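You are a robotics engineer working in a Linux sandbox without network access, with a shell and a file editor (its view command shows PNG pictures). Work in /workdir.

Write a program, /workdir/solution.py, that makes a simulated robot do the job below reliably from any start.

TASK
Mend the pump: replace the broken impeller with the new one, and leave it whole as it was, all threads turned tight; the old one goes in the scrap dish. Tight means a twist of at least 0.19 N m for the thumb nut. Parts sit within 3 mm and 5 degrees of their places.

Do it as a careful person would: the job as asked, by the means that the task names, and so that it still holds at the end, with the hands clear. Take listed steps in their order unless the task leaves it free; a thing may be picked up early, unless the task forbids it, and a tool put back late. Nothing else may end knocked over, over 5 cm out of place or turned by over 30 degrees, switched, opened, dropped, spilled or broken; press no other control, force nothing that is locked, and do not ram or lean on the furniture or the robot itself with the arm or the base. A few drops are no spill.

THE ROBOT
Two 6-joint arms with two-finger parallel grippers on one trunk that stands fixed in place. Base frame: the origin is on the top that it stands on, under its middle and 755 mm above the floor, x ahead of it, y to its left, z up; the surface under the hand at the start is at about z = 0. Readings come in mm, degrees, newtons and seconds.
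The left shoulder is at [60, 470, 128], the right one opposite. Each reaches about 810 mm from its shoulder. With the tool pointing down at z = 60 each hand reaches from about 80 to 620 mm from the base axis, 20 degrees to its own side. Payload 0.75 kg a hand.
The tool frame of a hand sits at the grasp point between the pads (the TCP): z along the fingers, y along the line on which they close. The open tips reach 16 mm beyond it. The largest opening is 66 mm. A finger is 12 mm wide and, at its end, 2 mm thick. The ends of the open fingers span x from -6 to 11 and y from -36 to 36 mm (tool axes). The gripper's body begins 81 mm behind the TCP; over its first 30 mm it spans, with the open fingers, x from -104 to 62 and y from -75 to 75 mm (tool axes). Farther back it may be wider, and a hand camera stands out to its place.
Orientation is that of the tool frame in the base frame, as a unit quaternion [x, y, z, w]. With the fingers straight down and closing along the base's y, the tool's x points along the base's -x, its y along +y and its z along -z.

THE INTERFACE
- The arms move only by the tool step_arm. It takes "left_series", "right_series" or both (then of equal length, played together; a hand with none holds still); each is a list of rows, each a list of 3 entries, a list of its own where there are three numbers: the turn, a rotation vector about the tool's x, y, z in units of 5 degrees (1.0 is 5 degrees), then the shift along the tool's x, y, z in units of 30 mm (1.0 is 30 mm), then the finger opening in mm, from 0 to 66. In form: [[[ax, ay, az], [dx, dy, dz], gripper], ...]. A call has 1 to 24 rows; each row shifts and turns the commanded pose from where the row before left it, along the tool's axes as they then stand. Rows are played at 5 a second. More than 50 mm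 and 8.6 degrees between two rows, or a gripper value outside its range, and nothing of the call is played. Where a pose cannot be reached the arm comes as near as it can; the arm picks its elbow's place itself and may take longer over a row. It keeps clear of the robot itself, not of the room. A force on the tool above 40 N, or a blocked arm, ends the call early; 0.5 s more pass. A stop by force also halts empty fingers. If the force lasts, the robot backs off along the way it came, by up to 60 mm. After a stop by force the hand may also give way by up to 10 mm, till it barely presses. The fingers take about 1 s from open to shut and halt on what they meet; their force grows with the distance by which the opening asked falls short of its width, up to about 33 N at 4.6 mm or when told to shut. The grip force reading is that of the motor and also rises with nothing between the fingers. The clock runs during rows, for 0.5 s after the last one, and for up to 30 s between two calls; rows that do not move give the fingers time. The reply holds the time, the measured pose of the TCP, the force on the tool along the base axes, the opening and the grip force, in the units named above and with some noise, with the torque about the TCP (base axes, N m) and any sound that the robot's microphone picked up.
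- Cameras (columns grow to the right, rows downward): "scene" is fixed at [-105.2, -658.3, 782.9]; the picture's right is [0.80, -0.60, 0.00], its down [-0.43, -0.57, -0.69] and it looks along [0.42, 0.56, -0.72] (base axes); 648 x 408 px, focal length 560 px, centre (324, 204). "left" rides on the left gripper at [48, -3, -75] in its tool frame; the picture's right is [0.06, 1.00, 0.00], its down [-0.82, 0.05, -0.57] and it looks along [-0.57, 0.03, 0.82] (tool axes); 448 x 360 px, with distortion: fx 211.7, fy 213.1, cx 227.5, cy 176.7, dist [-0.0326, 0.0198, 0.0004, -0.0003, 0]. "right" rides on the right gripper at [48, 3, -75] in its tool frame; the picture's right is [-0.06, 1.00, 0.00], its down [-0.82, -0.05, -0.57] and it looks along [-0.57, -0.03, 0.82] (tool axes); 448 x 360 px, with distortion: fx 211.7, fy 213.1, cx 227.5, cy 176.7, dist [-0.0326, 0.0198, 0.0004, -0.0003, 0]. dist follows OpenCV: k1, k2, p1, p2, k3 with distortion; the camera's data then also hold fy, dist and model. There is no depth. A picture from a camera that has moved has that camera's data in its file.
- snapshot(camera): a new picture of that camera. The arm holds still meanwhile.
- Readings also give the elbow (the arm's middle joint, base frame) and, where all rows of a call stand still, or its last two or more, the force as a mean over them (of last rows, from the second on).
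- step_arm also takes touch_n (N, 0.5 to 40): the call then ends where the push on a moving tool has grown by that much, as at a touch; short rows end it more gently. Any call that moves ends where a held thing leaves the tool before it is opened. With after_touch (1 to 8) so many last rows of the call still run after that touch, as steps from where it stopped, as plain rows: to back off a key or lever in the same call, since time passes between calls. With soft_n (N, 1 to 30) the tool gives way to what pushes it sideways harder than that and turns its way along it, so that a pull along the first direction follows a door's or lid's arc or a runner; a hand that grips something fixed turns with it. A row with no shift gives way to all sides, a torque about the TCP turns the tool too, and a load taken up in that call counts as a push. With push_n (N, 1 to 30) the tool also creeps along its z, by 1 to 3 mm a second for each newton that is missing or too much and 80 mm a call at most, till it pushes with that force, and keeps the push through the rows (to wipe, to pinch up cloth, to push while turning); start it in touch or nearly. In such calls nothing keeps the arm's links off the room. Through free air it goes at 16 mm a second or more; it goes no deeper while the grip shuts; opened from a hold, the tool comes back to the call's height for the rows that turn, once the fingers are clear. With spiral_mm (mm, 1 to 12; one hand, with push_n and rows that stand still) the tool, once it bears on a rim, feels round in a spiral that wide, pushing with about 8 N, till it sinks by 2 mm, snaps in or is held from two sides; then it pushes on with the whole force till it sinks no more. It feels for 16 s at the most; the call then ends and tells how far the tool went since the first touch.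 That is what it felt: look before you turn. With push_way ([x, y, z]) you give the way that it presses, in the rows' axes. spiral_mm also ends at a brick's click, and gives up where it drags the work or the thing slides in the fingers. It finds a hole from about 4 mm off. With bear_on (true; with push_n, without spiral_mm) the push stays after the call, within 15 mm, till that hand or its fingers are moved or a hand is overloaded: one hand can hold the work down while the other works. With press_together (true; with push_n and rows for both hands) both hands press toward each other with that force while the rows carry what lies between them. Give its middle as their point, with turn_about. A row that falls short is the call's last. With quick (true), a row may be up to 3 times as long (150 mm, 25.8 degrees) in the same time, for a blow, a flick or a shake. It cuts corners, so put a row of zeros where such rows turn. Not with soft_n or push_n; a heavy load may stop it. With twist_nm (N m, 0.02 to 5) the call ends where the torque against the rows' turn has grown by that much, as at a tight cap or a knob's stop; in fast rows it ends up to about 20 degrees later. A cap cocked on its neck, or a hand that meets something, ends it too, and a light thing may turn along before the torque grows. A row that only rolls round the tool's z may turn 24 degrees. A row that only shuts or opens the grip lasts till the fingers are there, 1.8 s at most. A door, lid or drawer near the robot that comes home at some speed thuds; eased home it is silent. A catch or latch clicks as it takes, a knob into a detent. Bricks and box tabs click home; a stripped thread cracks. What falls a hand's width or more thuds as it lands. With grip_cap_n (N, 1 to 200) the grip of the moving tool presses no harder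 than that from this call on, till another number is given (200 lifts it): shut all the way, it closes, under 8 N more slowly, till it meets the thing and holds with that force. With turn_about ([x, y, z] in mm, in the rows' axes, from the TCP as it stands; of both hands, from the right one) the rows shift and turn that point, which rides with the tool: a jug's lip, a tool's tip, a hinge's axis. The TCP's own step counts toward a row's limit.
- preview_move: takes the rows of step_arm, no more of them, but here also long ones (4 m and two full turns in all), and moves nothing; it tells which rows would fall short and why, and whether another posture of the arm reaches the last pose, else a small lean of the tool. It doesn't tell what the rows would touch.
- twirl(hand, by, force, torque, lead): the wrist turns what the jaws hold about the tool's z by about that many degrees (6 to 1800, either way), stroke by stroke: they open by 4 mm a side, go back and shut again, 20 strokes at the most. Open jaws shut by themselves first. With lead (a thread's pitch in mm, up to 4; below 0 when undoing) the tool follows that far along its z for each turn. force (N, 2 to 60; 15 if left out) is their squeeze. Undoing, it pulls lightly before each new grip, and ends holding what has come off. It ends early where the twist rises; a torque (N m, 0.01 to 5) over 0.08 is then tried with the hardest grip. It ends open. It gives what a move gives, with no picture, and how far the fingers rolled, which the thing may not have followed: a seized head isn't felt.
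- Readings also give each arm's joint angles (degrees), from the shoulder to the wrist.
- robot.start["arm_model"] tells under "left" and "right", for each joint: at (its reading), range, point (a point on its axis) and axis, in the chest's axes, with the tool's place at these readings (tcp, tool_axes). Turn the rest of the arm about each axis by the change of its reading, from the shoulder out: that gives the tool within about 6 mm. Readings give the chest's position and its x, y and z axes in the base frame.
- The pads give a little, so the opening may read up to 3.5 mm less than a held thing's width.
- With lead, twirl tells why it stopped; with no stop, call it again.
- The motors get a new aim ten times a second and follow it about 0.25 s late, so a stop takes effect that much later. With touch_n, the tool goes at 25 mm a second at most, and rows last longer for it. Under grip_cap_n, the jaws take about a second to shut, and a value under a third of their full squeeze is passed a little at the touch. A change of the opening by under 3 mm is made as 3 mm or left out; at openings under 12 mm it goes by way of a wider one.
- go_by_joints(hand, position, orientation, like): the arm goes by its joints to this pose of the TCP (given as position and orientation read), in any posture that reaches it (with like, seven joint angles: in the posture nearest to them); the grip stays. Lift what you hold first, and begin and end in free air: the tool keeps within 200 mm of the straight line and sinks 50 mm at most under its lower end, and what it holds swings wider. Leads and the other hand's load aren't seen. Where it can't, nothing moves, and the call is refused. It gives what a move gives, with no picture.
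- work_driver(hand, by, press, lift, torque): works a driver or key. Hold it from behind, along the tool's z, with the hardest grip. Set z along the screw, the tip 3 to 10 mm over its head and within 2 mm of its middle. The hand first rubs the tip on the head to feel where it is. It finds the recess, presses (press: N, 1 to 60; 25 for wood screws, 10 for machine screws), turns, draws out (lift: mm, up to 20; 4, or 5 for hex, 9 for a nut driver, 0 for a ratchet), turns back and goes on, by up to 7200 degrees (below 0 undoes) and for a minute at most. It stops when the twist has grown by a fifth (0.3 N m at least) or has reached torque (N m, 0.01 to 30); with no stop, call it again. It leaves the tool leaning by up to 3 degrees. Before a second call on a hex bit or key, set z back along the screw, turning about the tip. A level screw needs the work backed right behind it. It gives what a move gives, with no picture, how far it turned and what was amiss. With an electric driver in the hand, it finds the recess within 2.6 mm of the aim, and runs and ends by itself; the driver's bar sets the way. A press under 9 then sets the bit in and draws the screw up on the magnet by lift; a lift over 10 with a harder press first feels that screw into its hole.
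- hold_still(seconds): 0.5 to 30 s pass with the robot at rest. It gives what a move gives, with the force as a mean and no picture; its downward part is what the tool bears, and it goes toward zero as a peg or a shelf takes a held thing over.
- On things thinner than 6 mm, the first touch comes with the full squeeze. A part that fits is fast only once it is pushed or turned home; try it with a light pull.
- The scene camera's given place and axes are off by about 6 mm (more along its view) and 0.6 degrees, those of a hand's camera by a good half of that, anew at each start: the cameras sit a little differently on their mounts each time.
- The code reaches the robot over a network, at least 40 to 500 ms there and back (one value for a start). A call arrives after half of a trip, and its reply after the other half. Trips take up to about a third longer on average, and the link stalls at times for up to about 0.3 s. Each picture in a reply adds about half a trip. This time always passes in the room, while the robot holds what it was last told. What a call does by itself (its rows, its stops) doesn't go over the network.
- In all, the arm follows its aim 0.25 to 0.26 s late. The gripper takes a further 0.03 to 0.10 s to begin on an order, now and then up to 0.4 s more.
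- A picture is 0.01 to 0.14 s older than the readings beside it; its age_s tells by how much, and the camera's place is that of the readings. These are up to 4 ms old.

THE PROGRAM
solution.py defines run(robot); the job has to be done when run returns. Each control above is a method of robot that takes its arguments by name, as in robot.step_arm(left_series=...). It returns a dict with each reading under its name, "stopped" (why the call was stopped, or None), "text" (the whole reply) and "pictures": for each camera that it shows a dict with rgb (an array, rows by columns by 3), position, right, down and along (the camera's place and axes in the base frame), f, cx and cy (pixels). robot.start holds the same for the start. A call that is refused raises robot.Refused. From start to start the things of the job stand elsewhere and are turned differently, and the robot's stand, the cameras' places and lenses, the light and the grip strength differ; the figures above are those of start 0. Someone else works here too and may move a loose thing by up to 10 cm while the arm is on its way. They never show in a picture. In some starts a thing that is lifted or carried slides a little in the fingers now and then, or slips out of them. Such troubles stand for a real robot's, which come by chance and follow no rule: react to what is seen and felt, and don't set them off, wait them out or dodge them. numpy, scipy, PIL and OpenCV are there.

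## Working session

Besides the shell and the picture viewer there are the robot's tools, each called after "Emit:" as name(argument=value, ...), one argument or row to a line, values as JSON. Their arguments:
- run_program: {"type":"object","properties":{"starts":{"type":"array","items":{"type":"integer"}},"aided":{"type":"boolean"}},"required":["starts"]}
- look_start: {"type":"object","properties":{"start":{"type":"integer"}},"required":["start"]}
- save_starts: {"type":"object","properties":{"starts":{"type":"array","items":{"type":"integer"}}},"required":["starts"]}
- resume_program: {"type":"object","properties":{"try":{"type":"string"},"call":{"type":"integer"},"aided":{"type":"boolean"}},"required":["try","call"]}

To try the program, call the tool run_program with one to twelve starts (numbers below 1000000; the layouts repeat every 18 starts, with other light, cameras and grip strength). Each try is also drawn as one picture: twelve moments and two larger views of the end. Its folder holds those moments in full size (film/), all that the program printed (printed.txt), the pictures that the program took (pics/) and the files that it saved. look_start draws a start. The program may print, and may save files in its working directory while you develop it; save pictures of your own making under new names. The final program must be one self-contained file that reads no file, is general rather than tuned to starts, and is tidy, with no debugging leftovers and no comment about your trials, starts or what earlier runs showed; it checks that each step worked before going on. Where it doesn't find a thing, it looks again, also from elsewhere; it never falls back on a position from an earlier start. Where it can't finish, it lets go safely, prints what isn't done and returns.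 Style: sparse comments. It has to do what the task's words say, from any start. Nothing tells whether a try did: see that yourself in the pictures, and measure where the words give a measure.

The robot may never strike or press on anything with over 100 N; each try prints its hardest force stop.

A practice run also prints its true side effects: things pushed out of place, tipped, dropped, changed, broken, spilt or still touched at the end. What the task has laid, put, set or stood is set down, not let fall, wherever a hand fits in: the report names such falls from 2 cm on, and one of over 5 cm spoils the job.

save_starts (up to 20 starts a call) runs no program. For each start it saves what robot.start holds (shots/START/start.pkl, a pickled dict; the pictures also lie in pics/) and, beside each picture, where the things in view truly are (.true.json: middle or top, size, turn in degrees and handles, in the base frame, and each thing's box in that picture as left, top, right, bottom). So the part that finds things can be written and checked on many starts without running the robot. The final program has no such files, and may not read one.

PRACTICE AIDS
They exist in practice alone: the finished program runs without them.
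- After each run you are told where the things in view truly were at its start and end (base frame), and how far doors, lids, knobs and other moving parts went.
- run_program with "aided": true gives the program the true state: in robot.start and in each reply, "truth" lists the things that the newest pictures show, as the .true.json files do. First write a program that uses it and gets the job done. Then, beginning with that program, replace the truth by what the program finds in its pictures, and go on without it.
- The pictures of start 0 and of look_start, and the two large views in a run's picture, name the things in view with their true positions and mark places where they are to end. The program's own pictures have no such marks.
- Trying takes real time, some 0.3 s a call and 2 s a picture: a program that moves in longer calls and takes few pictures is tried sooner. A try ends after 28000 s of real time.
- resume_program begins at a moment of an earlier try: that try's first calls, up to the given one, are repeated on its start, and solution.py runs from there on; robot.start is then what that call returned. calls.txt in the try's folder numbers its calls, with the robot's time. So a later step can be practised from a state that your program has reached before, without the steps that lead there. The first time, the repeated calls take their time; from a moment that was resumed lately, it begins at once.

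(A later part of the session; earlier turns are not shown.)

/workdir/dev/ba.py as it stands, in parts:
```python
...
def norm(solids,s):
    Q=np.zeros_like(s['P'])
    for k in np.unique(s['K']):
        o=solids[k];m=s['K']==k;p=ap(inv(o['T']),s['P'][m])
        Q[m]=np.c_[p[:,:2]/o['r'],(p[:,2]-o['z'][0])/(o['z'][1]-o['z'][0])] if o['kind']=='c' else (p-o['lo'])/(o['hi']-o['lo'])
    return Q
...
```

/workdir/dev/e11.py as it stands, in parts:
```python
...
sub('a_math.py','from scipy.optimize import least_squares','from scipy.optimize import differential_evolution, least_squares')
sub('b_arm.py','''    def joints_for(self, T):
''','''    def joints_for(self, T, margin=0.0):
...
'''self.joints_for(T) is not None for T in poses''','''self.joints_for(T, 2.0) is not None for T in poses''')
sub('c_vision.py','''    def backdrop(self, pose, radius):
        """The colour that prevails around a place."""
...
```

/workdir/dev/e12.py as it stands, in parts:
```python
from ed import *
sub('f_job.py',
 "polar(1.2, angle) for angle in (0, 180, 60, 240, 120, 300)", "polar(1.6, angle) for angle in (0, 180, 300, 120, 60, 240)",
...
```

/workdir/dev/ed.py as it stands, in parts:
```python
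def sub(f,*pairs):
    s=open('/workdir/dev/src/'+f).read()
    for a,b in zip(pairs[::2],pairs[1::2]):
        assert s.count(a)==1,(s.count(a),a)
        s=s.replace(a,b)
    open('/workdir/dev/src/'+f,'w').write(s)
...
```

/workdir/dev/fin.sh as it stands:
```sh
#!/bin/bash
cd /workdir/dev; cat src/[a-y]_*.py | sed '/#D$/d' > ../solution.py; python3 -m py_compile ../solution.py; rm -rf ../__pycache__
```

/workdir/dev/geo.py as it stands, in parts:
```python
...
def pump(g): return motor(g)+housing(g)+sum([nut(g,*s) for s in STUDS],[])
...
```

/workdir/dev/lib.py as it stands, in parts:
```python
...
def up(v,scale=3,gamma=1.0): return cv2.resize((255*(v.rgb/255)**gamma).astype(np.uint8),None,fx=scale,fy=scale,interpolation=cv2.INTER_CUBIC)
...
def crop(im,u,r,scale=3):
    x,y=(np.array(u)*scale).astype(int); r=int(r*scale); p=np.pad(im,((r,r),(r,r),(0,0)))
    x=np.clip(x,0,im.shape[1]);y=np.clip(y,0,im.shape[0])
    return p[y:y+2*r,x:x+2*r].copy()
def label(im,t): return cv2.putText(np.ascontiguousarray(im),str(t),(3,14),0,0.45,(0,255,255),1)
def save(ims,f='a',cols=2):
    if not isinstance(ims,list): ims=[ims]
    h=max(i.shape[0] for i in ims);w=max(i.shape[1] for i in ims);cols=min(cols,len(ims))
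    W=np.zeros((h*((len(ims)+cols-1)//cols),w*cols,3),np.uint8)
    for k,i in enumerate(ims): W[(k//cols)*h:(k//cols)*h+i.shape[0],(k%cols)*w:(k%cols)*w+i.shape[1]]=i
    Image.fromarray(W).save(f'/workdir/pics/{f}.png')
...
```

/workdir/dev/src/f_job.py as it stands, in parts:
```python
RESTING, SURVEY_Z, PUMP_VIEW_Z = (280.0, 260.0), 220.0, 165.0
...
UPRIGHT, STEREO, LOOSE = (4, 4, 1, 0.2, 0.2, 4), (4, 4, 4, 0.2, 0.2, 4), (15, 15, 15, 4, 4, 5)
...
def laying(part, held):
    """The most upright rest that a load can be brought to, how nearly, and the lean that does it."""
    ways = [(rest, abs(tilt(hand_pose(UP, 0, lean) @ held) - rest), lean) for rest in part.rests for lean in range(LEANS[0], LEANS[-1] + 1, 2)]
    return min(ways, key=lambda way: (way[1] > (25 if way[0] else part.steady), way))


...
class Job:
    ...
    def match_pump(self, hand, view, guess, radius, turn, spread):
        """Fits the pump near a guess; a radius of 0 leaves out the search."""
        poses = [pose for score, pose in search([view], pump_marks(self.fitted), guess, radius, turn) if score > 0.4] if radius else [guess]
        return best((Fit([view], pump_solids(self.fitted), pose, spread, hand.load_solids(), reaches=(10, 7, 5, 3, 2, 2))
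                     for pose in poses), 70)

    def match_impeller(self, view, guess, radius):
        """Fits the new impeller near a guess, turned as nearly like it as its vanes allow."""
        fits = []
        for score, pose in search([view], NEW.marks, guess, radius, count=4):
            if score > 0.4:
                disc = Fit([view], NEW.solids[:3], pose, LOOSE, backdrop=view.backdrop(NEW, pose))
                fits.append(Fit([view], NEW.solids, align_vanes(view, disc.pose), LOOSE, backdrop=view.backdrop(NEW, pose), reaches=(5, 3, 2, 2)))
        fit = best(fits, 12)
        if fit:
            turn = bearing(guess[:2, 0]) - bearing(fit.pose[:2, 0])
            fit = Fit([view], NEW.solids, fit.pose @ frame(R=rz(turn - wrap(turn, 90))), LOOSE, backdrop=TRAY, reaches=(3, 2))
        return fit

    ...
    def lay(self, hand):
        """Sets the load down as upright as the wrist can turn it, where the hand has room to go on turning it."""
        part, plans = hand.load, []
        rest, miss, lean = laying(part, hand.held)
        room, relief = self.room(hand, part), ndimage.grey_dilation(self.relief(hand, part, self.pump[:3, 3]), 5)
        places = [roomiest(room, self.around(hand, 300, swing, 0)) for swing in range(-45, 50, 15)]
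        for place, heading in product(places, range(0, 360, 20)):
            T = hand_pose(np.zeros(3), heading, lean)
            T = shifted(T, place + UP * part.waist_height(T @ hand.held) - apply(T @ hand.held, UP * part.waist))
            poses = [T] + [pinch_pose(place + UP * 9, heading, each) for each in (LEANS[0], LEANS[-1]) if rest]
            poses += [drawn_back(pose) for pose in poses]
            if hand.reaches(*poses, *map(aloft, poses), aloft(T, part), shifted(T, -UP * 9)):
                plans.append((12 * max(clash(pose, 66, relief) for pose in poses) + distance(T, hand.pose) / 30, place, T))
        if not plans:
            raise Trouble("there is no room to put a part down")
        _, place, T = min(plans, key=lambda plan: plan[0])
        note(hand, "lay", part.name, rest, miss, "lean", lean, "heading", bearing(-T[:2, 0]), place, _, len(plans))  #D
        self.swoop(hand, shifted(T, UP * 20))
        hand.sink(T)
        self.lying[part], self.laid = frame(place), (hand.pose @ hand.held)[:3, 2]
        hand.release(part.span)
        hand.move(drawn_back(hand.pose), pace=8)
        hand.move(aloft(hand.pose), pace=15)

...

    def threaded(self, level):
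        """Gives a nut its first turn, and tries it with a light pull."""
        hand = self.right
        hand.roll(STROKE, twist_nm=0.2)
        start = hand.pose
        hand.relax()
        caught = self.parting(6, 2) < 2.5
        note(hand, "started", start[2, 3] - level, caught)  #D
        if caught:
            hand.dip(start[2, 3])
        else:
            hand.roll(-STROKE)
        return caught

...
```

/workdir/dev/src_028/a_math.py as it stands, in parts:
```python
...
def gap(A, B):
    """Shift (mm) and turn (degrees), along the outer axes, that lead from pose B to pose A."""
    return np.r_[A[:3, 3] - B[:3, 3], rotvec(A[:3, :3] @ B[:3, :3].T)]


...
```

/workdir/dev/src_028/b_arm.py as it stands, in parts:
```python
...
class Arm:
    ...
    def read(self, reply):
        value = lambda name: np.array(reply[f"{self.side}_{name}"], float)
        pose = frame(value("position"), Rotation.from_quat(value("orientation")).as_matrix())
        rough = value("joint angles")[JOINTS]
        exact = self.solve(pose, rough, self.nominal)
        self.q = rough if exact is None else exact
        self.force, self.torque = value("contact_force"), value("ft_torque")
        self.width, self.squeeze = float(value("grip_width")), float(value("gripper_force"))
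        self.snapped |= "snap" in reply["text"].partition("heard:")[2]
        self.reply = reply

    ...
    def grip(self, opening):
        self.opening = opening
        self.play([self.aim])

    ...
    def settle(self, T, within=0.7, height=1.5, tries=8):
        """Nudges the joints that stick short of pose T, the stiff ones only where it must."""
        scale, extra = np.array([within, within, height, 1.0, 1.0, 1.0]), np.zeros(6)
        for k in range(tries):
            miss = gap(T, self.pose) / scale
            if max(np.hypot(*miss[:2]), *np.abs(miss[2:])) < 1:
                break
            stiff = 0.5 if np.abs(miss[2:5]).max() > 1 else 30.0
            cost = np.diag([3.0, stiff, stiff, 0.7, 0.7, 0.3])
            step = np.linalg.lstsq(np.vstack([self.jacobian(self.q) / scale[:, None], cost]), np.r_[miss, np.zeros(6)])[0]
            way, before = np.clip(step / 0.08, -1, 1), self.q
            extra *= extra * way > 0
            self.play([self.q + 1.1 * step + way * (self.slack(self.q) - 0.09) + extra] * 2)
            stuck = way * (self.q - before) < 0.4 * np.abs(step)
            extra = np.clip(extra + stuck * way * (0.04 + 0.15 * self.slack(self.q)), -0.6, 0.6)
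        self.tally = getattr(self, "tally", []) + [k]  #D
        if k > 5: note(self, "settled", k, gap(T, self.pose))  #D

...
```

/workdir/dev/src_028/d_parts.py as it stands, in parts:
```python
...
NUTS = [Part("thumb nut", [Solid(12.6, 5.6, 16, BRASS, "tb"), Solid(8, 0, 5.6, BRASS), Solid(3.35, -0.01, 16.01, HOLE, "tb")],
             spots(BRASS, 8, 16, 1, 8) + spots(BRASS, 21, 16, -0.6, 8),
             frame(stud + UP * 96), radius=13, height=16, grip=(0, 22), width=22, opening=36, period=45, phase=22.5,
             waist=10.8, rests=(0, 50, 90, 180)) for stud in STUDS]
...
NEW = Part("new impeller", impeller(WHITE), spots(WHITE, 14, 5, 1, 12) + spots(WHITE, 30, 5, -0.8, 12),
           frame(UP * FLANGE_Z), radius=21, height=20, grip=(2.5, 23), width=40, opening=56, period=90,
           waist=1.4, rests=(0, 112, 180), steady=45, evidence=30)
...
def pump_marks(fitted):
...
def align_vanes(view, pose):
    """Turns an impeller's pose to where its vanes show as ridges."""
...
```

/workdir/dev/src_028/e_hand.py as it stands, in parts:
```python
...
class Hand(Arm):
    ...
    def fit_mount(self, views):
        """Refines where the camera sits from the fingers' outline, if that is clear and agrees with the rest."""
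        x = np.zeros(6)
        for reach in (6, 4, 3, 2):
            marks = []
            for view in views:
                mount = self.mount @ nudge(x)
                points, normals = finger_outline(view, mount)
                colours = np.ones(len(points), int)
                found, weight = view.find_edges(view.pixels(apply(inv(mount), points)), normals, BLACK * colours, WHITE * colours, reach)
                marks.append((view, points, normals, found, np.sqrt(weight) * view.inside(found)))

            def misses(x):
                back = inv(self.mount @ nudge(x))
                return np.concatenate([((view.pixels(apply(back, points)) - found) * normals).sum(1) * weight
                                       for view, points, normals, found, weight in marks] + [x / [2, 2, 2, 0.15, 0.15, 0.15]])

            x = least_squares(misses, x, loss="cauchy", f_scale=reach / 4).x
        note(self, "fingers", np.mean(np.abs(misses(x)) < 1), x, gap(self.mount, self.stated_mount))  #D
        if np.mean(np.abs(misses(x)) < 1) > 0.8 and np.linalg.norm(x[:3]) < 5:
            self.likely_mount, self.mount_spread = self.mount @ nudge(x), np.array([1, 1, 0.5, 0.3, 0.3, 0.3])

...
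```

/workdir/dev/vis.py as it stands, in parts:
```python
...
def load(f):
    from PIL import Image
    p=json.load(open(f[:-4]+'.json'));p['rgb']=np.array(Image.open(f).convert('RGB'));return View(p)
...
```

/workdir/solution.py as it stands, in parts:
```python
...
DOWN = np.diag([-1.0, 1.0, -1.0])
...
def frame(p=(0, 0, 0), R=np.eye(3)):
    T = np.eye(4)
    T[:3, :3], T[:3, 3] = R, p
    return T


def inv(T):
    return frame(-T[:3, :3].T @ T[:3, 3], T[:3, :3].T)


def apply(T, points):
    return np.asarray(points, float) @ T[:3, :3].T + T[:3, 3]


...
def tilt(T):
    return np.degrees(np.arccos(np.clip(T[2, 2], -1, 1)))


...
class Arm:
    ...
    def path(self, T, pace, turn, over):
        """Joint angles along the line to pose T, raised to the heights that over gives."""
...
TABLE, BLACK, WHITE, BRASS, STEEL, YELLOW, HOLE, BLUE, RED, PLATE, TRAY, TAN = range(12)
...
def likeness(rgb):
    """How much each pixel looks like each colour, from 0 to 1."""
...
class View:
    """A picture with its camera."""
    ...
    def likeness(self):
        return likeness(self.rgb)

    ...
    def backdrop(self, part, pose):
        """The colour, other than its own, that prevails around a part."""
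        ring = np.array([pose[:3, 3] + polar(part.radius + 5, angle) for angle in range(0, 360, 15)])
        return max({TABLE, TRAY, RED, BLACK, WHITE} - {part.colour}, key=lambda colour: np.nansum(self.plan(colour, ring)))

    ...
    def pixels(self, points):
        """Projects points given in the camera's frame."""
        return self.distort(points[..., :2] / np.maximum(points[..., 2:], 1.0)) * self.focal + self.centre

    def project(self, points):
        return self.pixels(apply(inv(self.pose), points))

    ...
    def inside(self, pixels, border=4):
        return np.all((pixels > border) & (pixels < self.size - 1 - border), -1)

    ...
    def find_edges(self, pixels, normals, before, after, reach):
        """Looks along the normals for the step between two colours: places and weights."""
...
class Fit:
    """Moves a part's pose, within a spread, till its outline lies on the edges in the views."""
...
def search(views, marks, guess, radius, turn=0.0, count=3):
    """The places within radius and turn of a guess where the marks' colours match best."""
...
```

```bash
cd /workdir/dev; cat > e13.py <<'E'
from ed import *
sub('b_arm.py',
 'self.width, self.squeeze = float(value("grip_width")), float(value("gripper_force"))','self.width = float(value("grip_width"))',
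 "        for k in range(tries):\n            miss = gap(T, self.pose) / scale\n", "        k = -1  #D\n        for _ in range(tries):\n            k += 1  #D\n            miss = gap(T, self.pose) / scale\n")
sub('f_job.py',
 "        rest, miss, lean = laying(part, hand.held)\n","        rest, _, lean = laying(part, hand.held)\n        miss = _  #D\n",
 "    def threaded(self, level):\n","    def threaded(self, _level):\n", "start[2, 3] - level, caught","start[2, 3] - _level, caught")
s=open('src/a_math.py').read()
if not s.startswith('"""'):
    open('src/a_math.py','w').write('"""Replaces the impeller of a drain pump. Lengths are in mm, angles in degrees, poses are 4 x 4 matrices."""\n\n'+s)
for f,t in (('b_arm','The arms'),('c_vision','Seeing'),('d_parts','The pump and its parts'),('e_hand','The hands'),('f_job','The job')):
    s=open(f'src/{f}.py').read()
    if not s.startswith('\n\n# '): open(f'src/{f}.py','w').write(f'\n\n# {t}\n\n'+s)
E
python3 e13.py; ./fin.sh; python3 unused.py; awk 'length>136{print FILENAME": "FNR": "$0}' src/*.py | grep -v '#D$'
```

```text
never read ['_', 'run']
undefined {'trouble'}
search {'score'}
threaded {'_level'}
1835 lines; longest 146 ; over 140: 9 ; docstrings 94 ; comments 12
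src/b_arm.py: 238:         self.read(self.robot.go_by_joints(hand=self.side, position=T[:3, 3].tolist(), like=list(self.reply[f"{self.side}_joint angles"]),
src/d_parts.py: 136:         x = differential_evolution(mismatch, bounds, maxiter=150, popsize=60, seed=seed, polish=False, updating="deferred", vectorized=True).x
src/e_hand.py: 143:                 found, weight = view.find_edges(view.pixels(apply(inv(mount), points)), normals, BLACK * colours, WHITE * colours, reach)
src/f_job.py: 31:     ways = [(rest, abs(tilt(hand_pose(UP, 0, lean) @ held) - rest), lean) for rest in part.rests for lean in range(LEANS[0], LEANS[-1] + 1, 2)]
src/f_job.py: 145:         poses = [pose for score, pose in search([view], pump_marks(self.fitted), guess, radius, turn) if score > 0.4] if radius else [guess]
src/f_job.py: 155:                 fits.append(Fit([view], NEW.solids, align_vanes(view, disc.pose), LOOSE, backdrop=view.backdrop(NEW, pose), reaches=(5, 3, 2, 2)))
src/f_job.py: 190:         for places in ([], [(400, 25, 200), (400, 50, 200), (400, 70, 200)], [(250, 60, 200, 40), (480, 55, 200, 120), (330, 40, 200, -70)]):
src/f_job.py: 201:         views = self.survey(hand, [(200, -15, SURVEY_Z), (330, -15, SURVEY_Z), (200, 35, SURVEY_Z), (330, 25, SURVEY_Z), (340, 55, SURVEY_Z)])
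src/f_job.py: 204:             hand, views, pose, 0.0, lambda view, guess, radius: self.match_pump(hand, view, guess, radius, 10 if radius < 100 else 180, LOOSE),
src/f_job.py: 235:         room += [cells_from(pose) - (62 if HOUSING not in (part, other) else 125) for other, pose in self.lying.items() if other is not part]
src/f_job.py: 375:                     found = [(match, pose) for match, pose in found if pose[2, 3] != guess[2, 3] or distance(pose, guess) > 0.6 * part.radius]
src/f_job.py: 701:             if part in NUTS and (abs(hand.held[0, 3]) > 3 or abs(hand.held[2, 3] - part.grip[1]) > 5 or tilt(frame(R=DOWN) @ hand.held) > 5):
```

```bash
cd /workdir/dev; cat > e14.py <<'E'
from ed import *
sub('b_arm.py',
'''        self.read(self.robot.go_by_joints(hand=self.side, position=T[:3, 3].tolist(), like=list(self.reply[f"{self.side}_joint angles"]),
                                          orientation=Rotation.from_matrix(T[:3, :3]).as_quat().tolist()))
''','''        orientation, like = Rotation.from_matrix(T[:3, :3]).as_quat().tolist(), list(self.reply[f"{self.side}_joint angles"])
        self.read(self.robot.go_by_joints(hand=self.side, position=T[:3, 3].tolist(), orientation=orientation, like=like))
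''')
sub('d_parts.py','seed=seed, polish=False, updating="deferred", vectorized=True).x','seed=seed, polish=False,\n                                   updating="deferred", vectorized=True).x')
sub('e_hand.py','''                colours = np.ones(len(points), int)
                found, weight = view.find_edges(view.pixels(apply(inv(mount), points)), normals, BLACK * colours, WHITE * colours, reach)
''','''                inner, outer = np.full(len(points), BLACK), np.full(len(points), WHITE)
                found, weight = view.find_edges(view.pixels(apply(inv(mount), points)), normals, inner, outer, reach)
''')
sub('f_job.py',
'''rest), lean) for rest in part.rests for''','''rest), lean)
            for rest in part.rests for''',
'''        poses = [pose for score, pose in search([view], pump_marks(self.fitted), guess, radius, turn) if score > 0.4] if radius else [guess]
''','''        found = search([view], pump_marks(self.fitted), guess, radius, turn) if radius else [(1.0, guess)]
''',
'''                     for pose in poses), 70)''','''                     for score, pose in found if score > 0.4), 70)''',
'''                disc = Fit([view], NEW.solids[:3], pose, LOOSE, backdrop=view.backdrop(NEW, pose))
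                fits.append(Fit([view], NEW.solids, align_vanes(view, disc.pose), LOOSE, backdrop=view.backdrop(NEW, pose), reaches=(5, 3, 2, 2)))
''','''                backdrop = view.backdrop(NEW, pose)
                disc = Fit([view], NEW.solids[:3], pose, LOOSE, backdrop=backdrop)
                fits.append(Fit([view], NEW.solids, align_vanes(view, disc.pose), LOOSE, backdrop=backdrop, reaches=(5, 3, 2, 2)))
''',
'''(400, 70, 200)], [(250, 60, 200, 40)''','''(400, 70, 200)],
                       [(250, 60, 200, 40)''',
'''[(200, -15, SURVEY_Z), (330, -15, SURVEY_Z), (200, 35, SURVEY_Z), (330, 25, SURVEY_Z), (340, 55, SURVEY_Z)])''',
'''[(*place, SURVEY_Z) for place in ((200, -15), (330, -15), (200, 35), (330, 25), (340, 55))])''',
'''            hand, views, pose, 0.0, lambda view''','''            hand, views, pose, 0.0,
            lambda view''',
'''else 125) for other, pose in self.lying.items() if other is not part]''','''else 125)
                 for other, pose in self.lying.items() if other is not part]''',
'''found = [(match, pose) for match, pose in found if pose[2, 3] != guess''','''found = [(match, pose) for match, pose in found
                             if pose[2, 3] != guess''',
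'''            if part in NUTS and (abs(hand.held[0, 3]) > 3 or abs(hand.held[2, 3] - part.grip[1]) > 5 or tilt(frame(R=DOWN) @ hand.held) > 5):
''','''            askew = abs(hand.held[0, 3]) > 3 or abs(hand.held[2, 3] - part.grip[1]) > 5 or tilt(frame(R=DOWN) @ hand.held) > 5
            if askew and part in NUTS:
''')
E
python3 e14.py; ./fin.sh; python3 unused.py; cp -r src src_031; cp ../solution.py final_031.py
```

```text
never read ['_', 'run']
undefined {'trouble'}
search {'score'}
threaded {'_level'}
1843 lines; longest 136 ; over 140: 0 ; docstrings 94 ; comments 12
```

Emit:
run_program(
  starts=[302,303,304,305,306,307,308,309,310,311,312,313],
)

```text
start 302: the program ran to its end; ended at 1341 s after 851 calls; force stops 0; side effects: none; picture: runs/031_start302/film.png
truly, at the start (base frame, mm): drain pump motor middle [360.0, -105.0, 52.0], turned -60.0 degrees; new impeller middle [285.0, 119.0, 16.0], turned -143.0 degrees; pump housing middle [359.0, -106.0, 90.0], turned -60.0 degrees; shaft cap middle [360.0, -105.0, 83.0], turned -60.0 degrees; thumb nut middle [406.0, -80.0, 104.0], turned -60.0 degrees; thumb nut middle [318.0, -75.0, 104.0], turned -60.0 degrees; thumb nut middle [364.0, -157.0, 104.0], turned -60.0 degrees; broken impeller middle [360.0, -105.0, 66.0], turned -60.0 degrees; pump scrap top [234.0, -347.0, 4.0], turned -62.0 degrees; pump spares tray middle [325.0, 150.0, 8.0], turned -90.0 degrees; scrap dish middle [234.0, -347.0, 15.0], turned -62.0 degrees; drain pump leaflet middle [595.0, -100.0, 133.0], turned -90.0 degrees; large fountain tier middle [60.0, -140.0, 16.0], turned -81.0 degrees; sparkling water jug middle [635.0, -460.0, 65.0], turned 0.0 degrees
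truly, at the end (base frame, mm): drain pump motor middle [359.0, -116.0, 52.0], turned -61.0 degrees; new impeller middle [359.0, -116.0, 66.0], turned 120.0 degrees; pump housing middle [357.0, -117.0, 90.0], turned -61.0 degrees; shaft cap middle [359.0, -116.0, 83.0], turned 30.0 degrees; thumb nut middle [404.0, -91.0, 104.0], turned 50.0 degrees; thumb nut middle [317.0, -85.0, 104.0], turned 58.0 degrees; thumb nut middle [362.0, -168.0, 104.0], turned 46.0 degrees; broken impeller middle [236.0, -345.0, 14.0], turned -100.0 degrees; pump scrap top [234.0, -347.0, 4.0], turned -62.0 degrees; scrap dish middle [234.0, -347.0, 15.0], turned -62.0 degrees; sparkling water jug middle [635.0, -460.0, 65.0], turned 0.0 degrees; juice jug middle [635.0, 260.0, 65.0], turned 0.0 degrees; pump spares tray middle [325.0, 150.0, 8.0], turned -90.0 degrees
A thumb nut is tight at 0.32 N m.
A thumb nut is tight at 0.33 N m.
A thumb nut is tight at 0.33 N m.
The pump is mended.

start 303: the program ran to its end; ended at 1430 s after 841 calls; force stops 0; side effects: none; picture: runs/031_start303/film.png
truly, at the start (base frame, mm): drain pump motor middle [380.0, -104.0, 52.0], turned -111.0 degrees; new impeller middle [275.0, 110.0, 16.0], turned -90.0 degrees; pump housing middle [378.0, -103.0, 90.0], turned -111.0 degrees; thumb nut middle [428.0, -123.0, 104.0], turned -111.0 degrees; thumb nut middle [376.0, -52.0, 104.0], turned -111.0 degrees; thumb nut middle [342.0, -140.0, 104.0], turned -111.0 degrees; pump scrap top [252.0, -309.0, 4.0], turned -56.0 degrees; juice jug middle [635.0, 260.0, 65.0], turned 0.0 degrees; scrap dish middle [252.0, -309.0, 15.0], turned -56.0 degrees; pump spares tray middle [325.0, 150.0, 8.0], turned -90.0 degrees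; drain pump leaflet middle [595.0, -100.0, 133.0], turned -90.0 degrees; large fountain tier middle [60.0, -140.0, 16.0], turned -81.0 degrees
truly, at the end (base frame, mm): drain pump motor middle [372.0, -115.0, 52.0], turned -113.0 degrees; new impeller middle [372.0, -116.0, 66.0], turned 156.0 degrees; pump housing middle [370.0, -115.0, 90.0], turned -114.0 degrees; thumb nut middle [420.0, -136.0, 104.0], turned -2.0 degrees; thumb nut middle [370.0, -63.0, 104.0], turned 9.0 degrees; thumb nut middle [333.0, -150.0, 104.0], turned 4.0 degrees; broken impeller middle [253.0, -307.0, 14.0], turned -94.0 degrees; pump scrap top [252.0, -309.0, 4.0], turned -56.0 degrees; scrap dish middle [252.0, -309.0, 15.0], turned -56.0 degrees; sparkling water jug middle [635.0, -460.0, 65.0], turned 0.0 degrees; juice jug middle [635.0, 260.0, 65.0], turned 0.0 degrees; pump spares tray middle [325.0, 150.0, 8.0], turned -90.0 degrees
A thumb nut is tight at 0.29 N m.
A thumb nut is tight at 0.31 N m.
A thumb nut is tight at 0.29 N m.
The pump is mended.

start 304: the program ran to its end; ended at 1462 s after 879 calls; force stops 0; side effects: none; picture: runs/031_start304/film.png
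truly, at the start (base frame, mm): drain pump motor middle [328.0, -117.0, 52.0], turned -61.0 degrees; new impeller middle [246.0, 131.0, 16.0], turned 95.0 degrees; pump housing middle [326.0, -118.0, 90.0], turned -61.0 degrees; thumb nut middle [373.0, -92.0, 104.0], turned -61.0 degrees; thumb nut middle [286.0, -86.0, 104.0], turned -61.0 degrees; thumb nut middle [331.0, -169.0, 104.0], turned -61.0 degrees; pump scrap top [209.0, -344.0, 4.0], turned -51.0 degrees; sparkling water jug middle [585.0, -460.0, 65.0], turned 0.0 degrees; scrap dish middle [209.0, -344.0, 15.0], turned -51.0 degrees; juice jug middle [585.0, 260.0, 65.0], turned 0.0 degrees; drain pump leaflet middle [545.0, -100.0, 133.0], turned -90.0 degrees; pump spares tray middle [272.0, 137.0, 8.0], turned -89.0 degrees
truly, at the end (base frame, mm): drain pump motor middle [334.0, -116.0, 52.0], turned -59.0 degrees; new impeller middle [334.0, -116.0, 66.0], turned 30.0 degrees; pump housing middle [332.0, -118.0, 90.0], turned -59.0 degrees; thumb nut middle [379.0, -89.0, 104.0], turned 42.0 degrees; thumb nut middle [291.0, -87.0, 104.0], turned 55.0 degrees; thumb nut middle [340.0, -168.0, 104.0], turned 1.0 degrees; broken impeller middle [210.0, -343.0, 14.0], turned -96.0 degrees; pump scrap top [209.0, -344.0, 4.0], turned -51.0 degrees; scrap dish middle [209.0, -344.0, 15.0], turned -51.0 degrees; sparkling water jug middle [585.0, -460.0, 65.0], turned 0.0 degrees; juice jug middle [585.0, 260.0, 65.0], turned 0.0 degrees; pump spares tray middle [272.0, 137.0, 8.0], turned -89.0 degrees
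A thumb nut is tight at 0.33 N m.
A thumb nut is tight at 0.35 N m.
A thumb nut is tight at 0.30 N m.
The pump is mended.

start 305: the program ran to its end; ended at 1505 s after 869 calls; force stops 0; side effects: none; picture: runs/031_start305/film.png
truly, at the start (base frame, mm): drain pump motor middle [338.0, -140.0, 52.0], turned -119.0 degrees; new impeller middle [309.0, 132.0, 16.0], turned 74.0 degrees; pump housing middle [336.0, -139.0, 90.0], turned -119.0 degrees; thumb nut middle [383.0, -165.0, 104.0], turned -119.0 degrees; thumb nut middle [341.0, -88.0, 104.0], turned -119.0 degrees; thumb nut middle [296.0, -170.0, 104.0], turned -119.0 degrees; pump scrap top [277.0, -325.0, 4.0], turned -88.0 degrees; scrap dish middle [277.0, -325.0, 15.0], turned -88.0 degrees; juice jug middle [635.0, 260.0, 65.0], turned 0.0 degrees; large fountain tier middle [60.0, -140.0, 16.0], turned -81.0 degrees; pump spares tray middle [325.0, 150.0, 8.0], turned -90.0 degrees; sparkling water jug middle [635.0, -460.0, 65.0], turned 0.0 degrees
truly, at the end (base frame, mm): drain pump motor middle [318.0, -150.0, 52.0], turned -121.0 degrees; new impeller middle [319.0, -151.0, 66.0], turned -119.0 degrees; pump housing middle [317.0, -149.0, 90.0], turned -121.0 degrees; thumb nut middle [363.0, -177.0, 104.0], turned -3.0 degrees; thumb nut middle [323.0, -99.0, 104.0], turned 10.0 degrees; thumb nut middle [276.0, -180.0, 104.0], turned 11.0 degrees; broken impeller middle [278.0, -324.0, 14.0], turned -101.0 degrees; pump scrap top [277.0, -325.0, 4.0], turned -88.0 degrees; scrap dish middle [277.0, -325.0, 15.0], turned -88.0 degrees; sparkling water jug middle [635.0, -460.0, 65.0], turned 0.0 degrees; juice jug middle [635.0, 260.0, 65.0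], turned 0.0 degrees; pump spares tray middle [325.0, 150.0, 8.0], turned -90.0 degrees
A thumb nut is tight at 0.31 N m.
A thumb nut is tight at 0.39 N m.
A thumb nut is tight at 0.30 N m.
The pump is mended.

start 306: the program ran to its end; ended at 1560 s after 888 calls; force stops 0; side effects: none; picture: runs/031_start306/film.png
truly, at the start (base frame, mm): drain pump motor middle [229.0, -112.0, 52.0], turned -79.0 degrees; new impeller middle [304.0, 140.0, 16.0], turned 155.0 degrees; pump housing middle [227.0, -112.0, 90.0], turned -79.0 degrees; thumb nut middle [280.0, -102.0, 104.0], turned -79.0 degrees; thumb nut middle [199.0, -69.0, 104.0], turned -79.0 degrees; thumb nut middle [216.0, -162.0, 104.0], turned -79.0 degrees; pump scrap top [252.0, -356.0, 4.0], turned -69.0 degrees; scrap dish middle [252.0, -356.0, 15.0], turned -69.0 degrees; sparkling water jug middle [635.0, -460.0, 65.0], turned 0.0 degrees
truly, at the end (base frame, mm): drain pump motor middle [229.0, -127.0, 52.0], turned -75.0 degrees; new impeller middle [229.0, -127.0, 66.0], turned 13.0 degrees; pump housing middle [227.0, -128.0, 90.0], turned -74.0 degrees; thumb nut middle [280.0, -113.0, 104.0], turned 45.0 degrees; thumb nut middle [196.0, -87.0, 104.0], turned 28.0 degrees; thumb nut middle [221.0, -178.0, 104.0], turned 56.0 degrees; broken impeller middle [252.0, -356.0, 14.0], turned -106.0 degrees; pump scrap top [252.0, -356.0, 4.0], turned -69.0 degrees; scrap dish middle [252.0, -356.0, 15.0], turned -69.0 degrees; sparkling water jug middle [635.0, -460.0, 65.0], turned 0.0 degrees; pump spares tray middle [325.0, 150.0, 8.0], turned -90.0 degrees
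A thumb nut is tight at 0.31 N m.
A thumb nut is tight at 0.34 N m.
A thumb nut is tight at 0.33 N m.
The pump is mended.

start 307: the program ran to its end; ended at 1666 s after 844 calls; force stops 0; side effects: none; picture: runs/031_start307/film.png
truly, at the start (base frame, mm): drain pump motor middle [355.0, -94.0, 52.0], turned -84.0 degrees; new impeller middle [292.0, 149.0, 16.0], turned -147.0 degrees; pump housing middle [353.0, -94.0, 90.0], turned -84.0 degrees; thumb nut middle [407.0, -89.0, 104.0], turned -84.0 degrees; thumb nut middle [329.0, -49.0, 104.0], turned -84.0 degrees; thumb nut middle [338.0, -143.0, 104.0], turned -84.0 degrees; pump scrap top [243.0, -304.0, 4.0], turned -100.0 degrees; pump spares tray middle [325.0, 150.0, 8.0], turned -90.0 degrees; scrap dish middle [243.0, -304.0, 15.0], turned -100.0 degrees; drain pump leaflet middle [595.0, -100.0, 133.0], turned -90.0 degrees; large fountain tier middle [60.0, -140.0, 16.0], turned -81.0 degrees; juice jug middle [635.0, 260.0, 65.0], turned 0.0 degrees
truly, at the end (base frame, mm): drain pump motor middle [354.0, -96.0, 52.0], turned -84.0 degrees; new impeller middle [355.0, -96.0, 66.0], turned 96.0 degrees; pump housing middle [353.0, -97.0, 90.0], turned -84.0 degrees; thumb nut middle [406.0, -91.0, 104.0], turned 47.0 degrees; thumb nut middle [328.0, -52.0, 104.0], turned 57.0 degrees; thumb nut middle [338.0, -146.0, 104.0], turned 84.0 degrees; broken impeller middle [245.0, -304.0, 14.0], turned -92.0 degrees; pump scrap top [243.0, -304.0, 4.0], turned -100.0 degrees; scrap dish middle [243.0, -304.0, 15.0], turned -100.0 degrees; sparkling water jug middle [635.0, -460.0, 65.0], turned 0.0 degrees; juice jug middle [635.0, 260.0, 65.0], turned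 0.0 degrees; pump spares tray middle [325.0, 150.0, 8.0], turned -90.0 degrees
A thumb nut is tight at 0.38 N m.
A thumb nut is tight at 0.32 N m.
A thumb nut is tight at 0.32 N m.
The pump is mended.

start 308: the program ran to its end; ended at 1438 s after 840 calls; force stops 0; side effects: none; picture: runs/031_start308/film.png
truly, at the start (base frame, mm): drain pump motor middle [299.0, -128.0, 52.0], turned -105.0 degrees; new impeller middle [275.0, 110.0, 16.0], turned -90.0 degrees; pump housing middle [297.0, -128.0, 90.0], turned -105.0 degrees; thumb nut middle [349.0, -142.0, 104.0], turned -105.0 degrees; thumb nut middle [290.0, -77.0, 104.0], turned -105.0 degrees; thumb nut middle [265.0, -168.0, 104.0], turned -105.0 degrees; pump scrap top [242.0, -351.0, 4.0], turned -87.0 degrees; scrap dish middle [242.0, -351.0, 15.0], turned -87.0 degrees; sparkling water jug middle [635.0, -460.0, 65.0], turned 0.0 degrees; juice jug middle [635.0, 260.0, 65.0], turned 0.0 degrees; drain pump leaflet middle [595.0, -100.0, 133.0], turned -90.0 degrees; pump spares tray middle [325.0, 150.0, 8.0], turned -90.0 degrees
truly, at the end (base frame, mm): drain pump motor middle [294.0, -135.0, 52.0], turned -105.0 degrees; new impeller middle [294.0, -135.0, 66.0], turned 165.0 degrees; pump housing middle [291.0, -135.0, 90.0], turned -105.0 degrees; thumb nut middle [344.0, -149.0, 104.0], turned 4.0 degrees; thumb nut middle [285.0, -84.0, 104.0], turned 13.0 degrees; thumb nut middle [260.0, -175.0, 104.0], turned 10.0 degrees; broken impeller middle [240.0, -353.0, 14.0], turned -104.0 degrees; pump scrap top [242.0, -351.0, 4.0], turned -87.0 degrees; scrap dish middle [242.0, -351.0, 15.0], turned -87.0 degrees; sparkling water jug middle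 [635.0, -460.0, 65.0], turned 0.0 degrees; juice jug middle [635.0, 260.0, 65.0], turned 0.0 degrees; pump spares tray middle [325.0, 150.0, 8.0], turned -90.0 degrees
A thumb nut is tight at 0.29 N m.
A thumb nut is tight at 0.30 N m.
A thumb nut is tight at 0.33 N m.
The pump is mended.

start 309: the program ran to its end; ended at 1584 s after 883 calls; force stops 0; side effects: none; picture: runs/031_start309/film.png
truly, at the start (base frame, mm): drain pump motor middle [226.0, -130.0, 52.0], turned -94.0 degrees; new impeller middle [294.0, 134.0, 16.0], turned -9.0 degrees; pump housing middle [225.0, -130.0, 90.0], turned -94.0 degrees; thumb nut middle [278.0, -134.0, 104.0], turned -94.0 degrees; thumb nut middle [208.0, -82.0, 104.0], turned -94.0 degrees; thumb nut middle [201.0, -176.0, 104.0], turned -94.0 degrees; pump scrap top [268.0, -354.0, 4.0], turned -111.0 degrees; scrap dish middle [268.0, -354.0, 15.0], turned -111.0 degrees; juice jug middle [635.0, 260.0, 65.0], turned 0.0 degrees; sparkling water jug middle [635.0, -460.0, 65.0], turned 0.0 degrees; pump spares tray middle [325.0, 150.0, 8.0], turned -90.0 degrees; large fountain tier middle [60.0, -140.0, 16.0], turned -81.0 degrees; drain pump leaflet middle [595.0, -100.0, 133.0], turned -90.0 degrees
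truly, at the end (base frame, mm): drain pump motor middle [229.0, -126.0, 52.0], turned -93.0 degrees; new impeller middle [228.0, -126.0, 66.0], turned -93.0 degrees; pump housing middle [227.0, -125.0, 90.0], turned -93.0 degrees; thumb nut middle [280.0, -129.0, 104.0], turned 8.0 degrees; thumb nut middle [209.0, -78.0, 104.0], turned 20.0 degrees; thumb nut middle [204.0, -172.0, 104.0], turned 16.0 degrees; broken impeller middle [271.0, -354.0, 14.0], turned -106.0 degrees; pump scrap top [268.0, -354.0, 4.0], turned -111.0 degrees; scrap dish middle [268.0, -354.0, 15.0], turned -111.0 degrees; sparkling water jug middle [635.0, -460.0, 65.0], turned 0.0 degrees; juice jug middle [635.0, 260.0, 65.0], turned 0.0 degrees; pump spares tray middle [325.0, 150.0, 8.0], turned -90.0 degrees
A thumb nut is tight at 0.40 N m.
A thumb nut is tight at 0.30 N m.
A thumb nut is tight at 0.37 N m.
The pump is mended.

start 310: the program ran to its end; ended at 1726 s after 871 calls; force stops 0; side effects: none; picture: runs/031_start310/film.png
truly, at the start (base frame, mm): drain pump motor middle [399.0, -138.0, 52.0], turned -91.0 degrees; new impeller middle [275.0, 110.0, 16.0], turned -90.0 degrees; pump housing middle [397.0, -138.0, 90.0], turned -91.0 degrees; thumb nut middle [451.0, -139.0, 104.0], turned -91.0 degrees; thumb nut middle [378.0, -90.0, 104.0], turned -91.0 degrees; thumb nut middle [376.0, -184.0, 104.0], turned -91.0 degrees; pump scrap top [251.0, -303.0, 4.0], turned -81.0 degrees; scrap dish middle [251.0, -303.0, 15.0], turned -81.0 degrees; sparkling water jug middle [635.0, -460.0, 65.0], turned 0.0 degrees; juice jug middle [635.0, 260.0, 65.0], turned 0.0 degrees; pump spares tray middle [325.0, 150.0, 8.0], turned -90.0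 degrees
truly, at the end (base frame, mm): drain pump motor middle [392.0, -154.0, 52.0], turned -91.0 degrees; new impeller middle [392.0, -154.0, 66.0], turned 178.0 degrees; pump housing middle [389.0, -154.0, 90.0], turned -91.0 degrees; thumb nut middle [444.0, -155.0, 104.0], turned 30.0 degrees; thumb nut middle [370.0, -107.0, 104.0], turned 50.0 degrees; thumb nut middle [369.0, -201.0, 104.0], turned 37.0 degrees; broken impeller middle [253.0, -300.0, 14.0], turned -95.0 degrees; pump scrap top [252.0, -303.0, 4.0], turned -81.0 degrees; scrap dish middle [252.0, -303.0, 15.0], turned -81.0 degrees; sparkling water jug middle [635.0, -460.0, 65.0], turned 0.0 degrees; juice jug middle [635.0, 260.0, 65.0], turned 0.0 degrees; pump spares tray middle [325.0, 150.0, 8.0], turned -90.0 degrees
A thumb nut is tight at 0.34 N m.
A thumb nut is tight at 0.33 N m.
A thumb nut is tight at 0.29 N m.
The pump is mended.

start 311: the program ran to its end; ended at 1531 s after 900 calls; force stops 0; side effects: none; picture: runs/031_start311/film.png
truly, at the start (base frame, mm): drain pump motor middle [406.0, -106.0, 52.0], turned -53.0 degrees; new impeller middle [355.0, 105.0, 16.0], turned -112.0 degrees; pump housing middle [405.0, -107.0, 90.0], turned -53.0 degrees; thumb nut middle [448.0, -74.0, 104.0], turned -53.0 degrees; thumb nut middle [361.0, -81.0, 104.0], turned -53.0 degrees; thumb nut middle [417.0, -157.0, 104.0], turned -53.0 degrees; pump scrap top [320.0, -304.0, 4.0], turned -102.0 degrees; scrap dish middle [320.0, -304.0, 15.0], turned -102.0 degrees; pump spares tray middle [375.0, 150.0, 8.0], turned -90.0 degrees; large fountain tier middle [110.0, -140.0, 16.0], turned -81.0 degrees; drain pump leaflet middle [645.0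, -100.0, 133.0], turned -90.0 degrees; sparkling water jug middle [685.0, -460.0, 65.0], turned 0.0 degrees
truly, at the end (base frame, mm): drain pump motor middle [412.0, -115.0, 52.0], turned -52.0 degrees; new impeller middle [412.0, -116.0, 66.0], turned 128.0 degrees; pump housing middle [411.0, -117.0, 90.0], turned -52.0 degrees; shaft cap middle [412.0, -115.0, 83.0], turned 43.0 degrees; thumb nut middle [452.0, -83.0, 104.0], turned 10.0 degrees; thumb nut middle [365.0, -92.0, 104.0], turned 49.0 degrees; thumb nut middle [424.0, -166.0, 104.0], turned 85.0 degrees; broken impeller middle [320.0, -304.0, 14.0], turned -104.0 degrees; pump scrap top [320.0, -304.0, 4.0], turned -102.0 degrees; scrap dish middle [320.0, -304.0, 15.0], turned -102.0 degrees; sparkling water jug middle [685.0, -460.0, 65.0], turned 0.0 degrees; pump spares tray middle [375.0, 150.0, 8.0], turned -90.0 degrees; juice jug middle [685.0, 260.0, 65.0], turned 0.0 degrees
A thumb nut is tight at 0.29 N m.
A thumb nut is tight at 0.32 N m.
A thumb nut is tight at 0.32 N m.
The pump is mended.

start 312: the program ran to its end; ended at 1346 s after 852 calls; force stops 0; side effects: none; picture: runs/031_start312/film.png
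truly, at the start (base frame, mm): drain pump motor middle [360.0, -120.0, 52.0], turned -53.0 degrees; new impeller middle [275.0, 110.0, 16.0], turned -90.0 degrees; pump housing middle [358.0, -121.0, 90.0], turned -53.0 degrees; thumb nut middle [401.0, -88.0, 104.0], turned -53.0 degrees; thumb nut middle [313.0, -95.0, 104.0], turned -53.0 degrees; thumb nut middle [371.0, -170.0, 104.0], turned -53.0 degrees; pump scrap top [264.0, -334.0, 4.0], turned -96.0 degrees; scrap dish middle [264.0, -334.0, 15.0], turned -96.0 degrees; large fountain tier middle [60.0, -140.0, 16.0], turned -81.0 degrees; drain pump leaflet middle [595.0, -100.0, 133.0], turned -90.0 degrees
truly, at the end (base frame, mm): drain pump motor middle [358.0, -120.0, 52.0], turned -52.0 degrees; new impeller middle [357.0, -120.0, 66.0], turned -142.0 degrees; pump housing middle [357.0, -121.0, 90.0], turned -52.0 degrees; thumb nut middle [399.0, -88.0, 104.0], turned 50.0 degrees; thumb nut middle [311.0, -97.0, 104.0], turned 58.0 degrees; thumb nut middle [370.0, -171.0, 104.0], turned 88.0 degrees; broken impeller middle [269.0, -336.0, 14.0], turned -104.0 degrees; pump scrap top [264.0, -334.0, 4.0], turned -96.0 degrees; scrap dish middle [264.0, -334.0, 15.0], turned -96.0 degrees; sparkling water jug middle [635.0, -460.0, 65.0], turned 0.0 degrees; juice jug middle [635.0, 260.0, 65.0], turned 0.0 degrees; pump spares tray middle [325.0, 150.0, 8.0], turned -90.0 degrees
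A thumb nut is tight at 0.36 N m.
A thumb nut is tight at 0.29 N m.
A thumb nut is tight at 0.40 N m.
The pump is mended.

start 313: the program ran to its end; ended at 1536 s after 842 calls; force stops 0; side effects: none; picture: runs/031_start313/film.png
truly, at the start (base frame, mm): drain pump motor middle [360.0, -110.0, 52.0], turned -94.0 degrees; new impeller middle [291.0, 144.0, 16.0], turned -151.0 degrees; pump housing middle [358.0, -110.0, 90.0], turned -94.0 degrees; thumb nut middle [412.0, -114.0, 104.0], turned -94.0 degrees; thumb nut middle [342.0, -61.0, 104.0], turned -94.0 degrees; thumb nut middle [335.0, -155.0, 104.0], turned -94.0 degrees; pump scrap top [249.0, -330.0, 4.0], turned -99.0 degrees; scrap dish middle [249.0, -330.0, 15.0], turned -99.0 degrees; juice jug middle [635.0, 260.0, 65.0], turned 0.0 degrees; sparkling water jug middle [635.0, -460.0, 65.0], turned 0.0 degrees; large fountain tier middle [60.0, -140.0, 16.0], turned -81.0 degrees; pump spares tray middle [325.0, 150.0, 8.0], turned -90.0 degrees; drain pump leaflet middle [595.0, -100.0, 133.0], turned -90.0 degrees
truly, at the end (base frame, mm): drain pump motor middle [357.0, -112.0, 52.0], turned -97.0 degrees; new impeller middle [357.0, -112.0, 66.0], turned 83.0 degrees; pump housing middle [356.0, -112.0, 90.0], turned -96.0 degrees; shaft cap middle [357.0, -112.0, 83.0], turned -77.0 degrees; thumb nut middle [409.0, -118.0, 104.0], turned 30.0 degrees; thumb nut middle [341.0, -63.0, 104.0], turned 4.0 degrees; thumb nut middle [330.0, -156.0, 104.0], turned 32.0 degrees; broken impeller middle [252.0, -329.0, 14.0], turned -103.0 degrees; scrap dish middle [249.0, -329.0, 15.0], turned -99.0 degrees; sparkling water jug middle [635.0, -460.0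, 65.0], turned 0.0 degrees; juice jug middle [635.0, 260.0, 65.0], turned 0.0 degrees; pump spares tray middle [325.0, 150.0, 8.0], turned -90.0 degrees
A thumb nut is tight at 0.31 N m.
A thumb nut is tight at 0.28 N m.
A thumb nut is tight at 0.28 N m.
The pump is mended.
```

```bash
cd /workdir/dev; cmp ../solution.py final_031.py && cmp ../solution.py ../runs/031_start313/solution.py && echo same; grep -c Trouble ../runs/031_*/printed.txt | cut -d: -f2 | tr '\n' ' '; cat > t57.py <<'E'
from lib import *
import json
ends={302:(359,-116),303:(372,-115),304:(334,-116),305:(318,-150),306:(229,-127),307:(354,-96),308:(294,-135),309:(229,-126),310:(392,-154),311:(412,-115),312:(358,-120),313:(357,-112)}
ims=[]
for s,p in ends.items():
    fs=sorted(glob.glob(f'/workdir/runs/031_start{s}/pics/*_right.png'),key=lambda f:int(os.path.basename(f).split('_')[0]))
    cap=last=None
    for f in fs:
        n=int(os.path.basename(f).split('_')[0])
        if n<400: continue
        d=json.load(open(f[:-4]+'.json')); d['rgb']=np.array(Image.open(f).convert('RGB')); v=View(d)
        u=v.project(np.array([*p,80.]))
        if not v.inside(u,50) or v.pose[2,3]<215 or np.linalg.norm(v.pose[:2,3]-p)>130: continue
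        x,y=u.astype(int); b=v.likeness[BLUE][y-45:y+45,x-45:x+45].sum(); r=v.likeness[RED][y-50:y+50,x-50:x+50].sum()
        if b>150 and r>200 and abs(u[0]-224)<45: cap=(n,v,u)
        last=(n,v,u)
    for e in (cap,last):
        ims.append(label(crop(up(e[1],1.4),e[2],76,1.4),f'{s} #{e[0]}') if e else np.zeros((10,10,3),np.uint8))
save(ims,cols=6)
E
python3 t57.py
```

```text
same
0 0 0 0 0 0 0 0 0 0 0 0 
```

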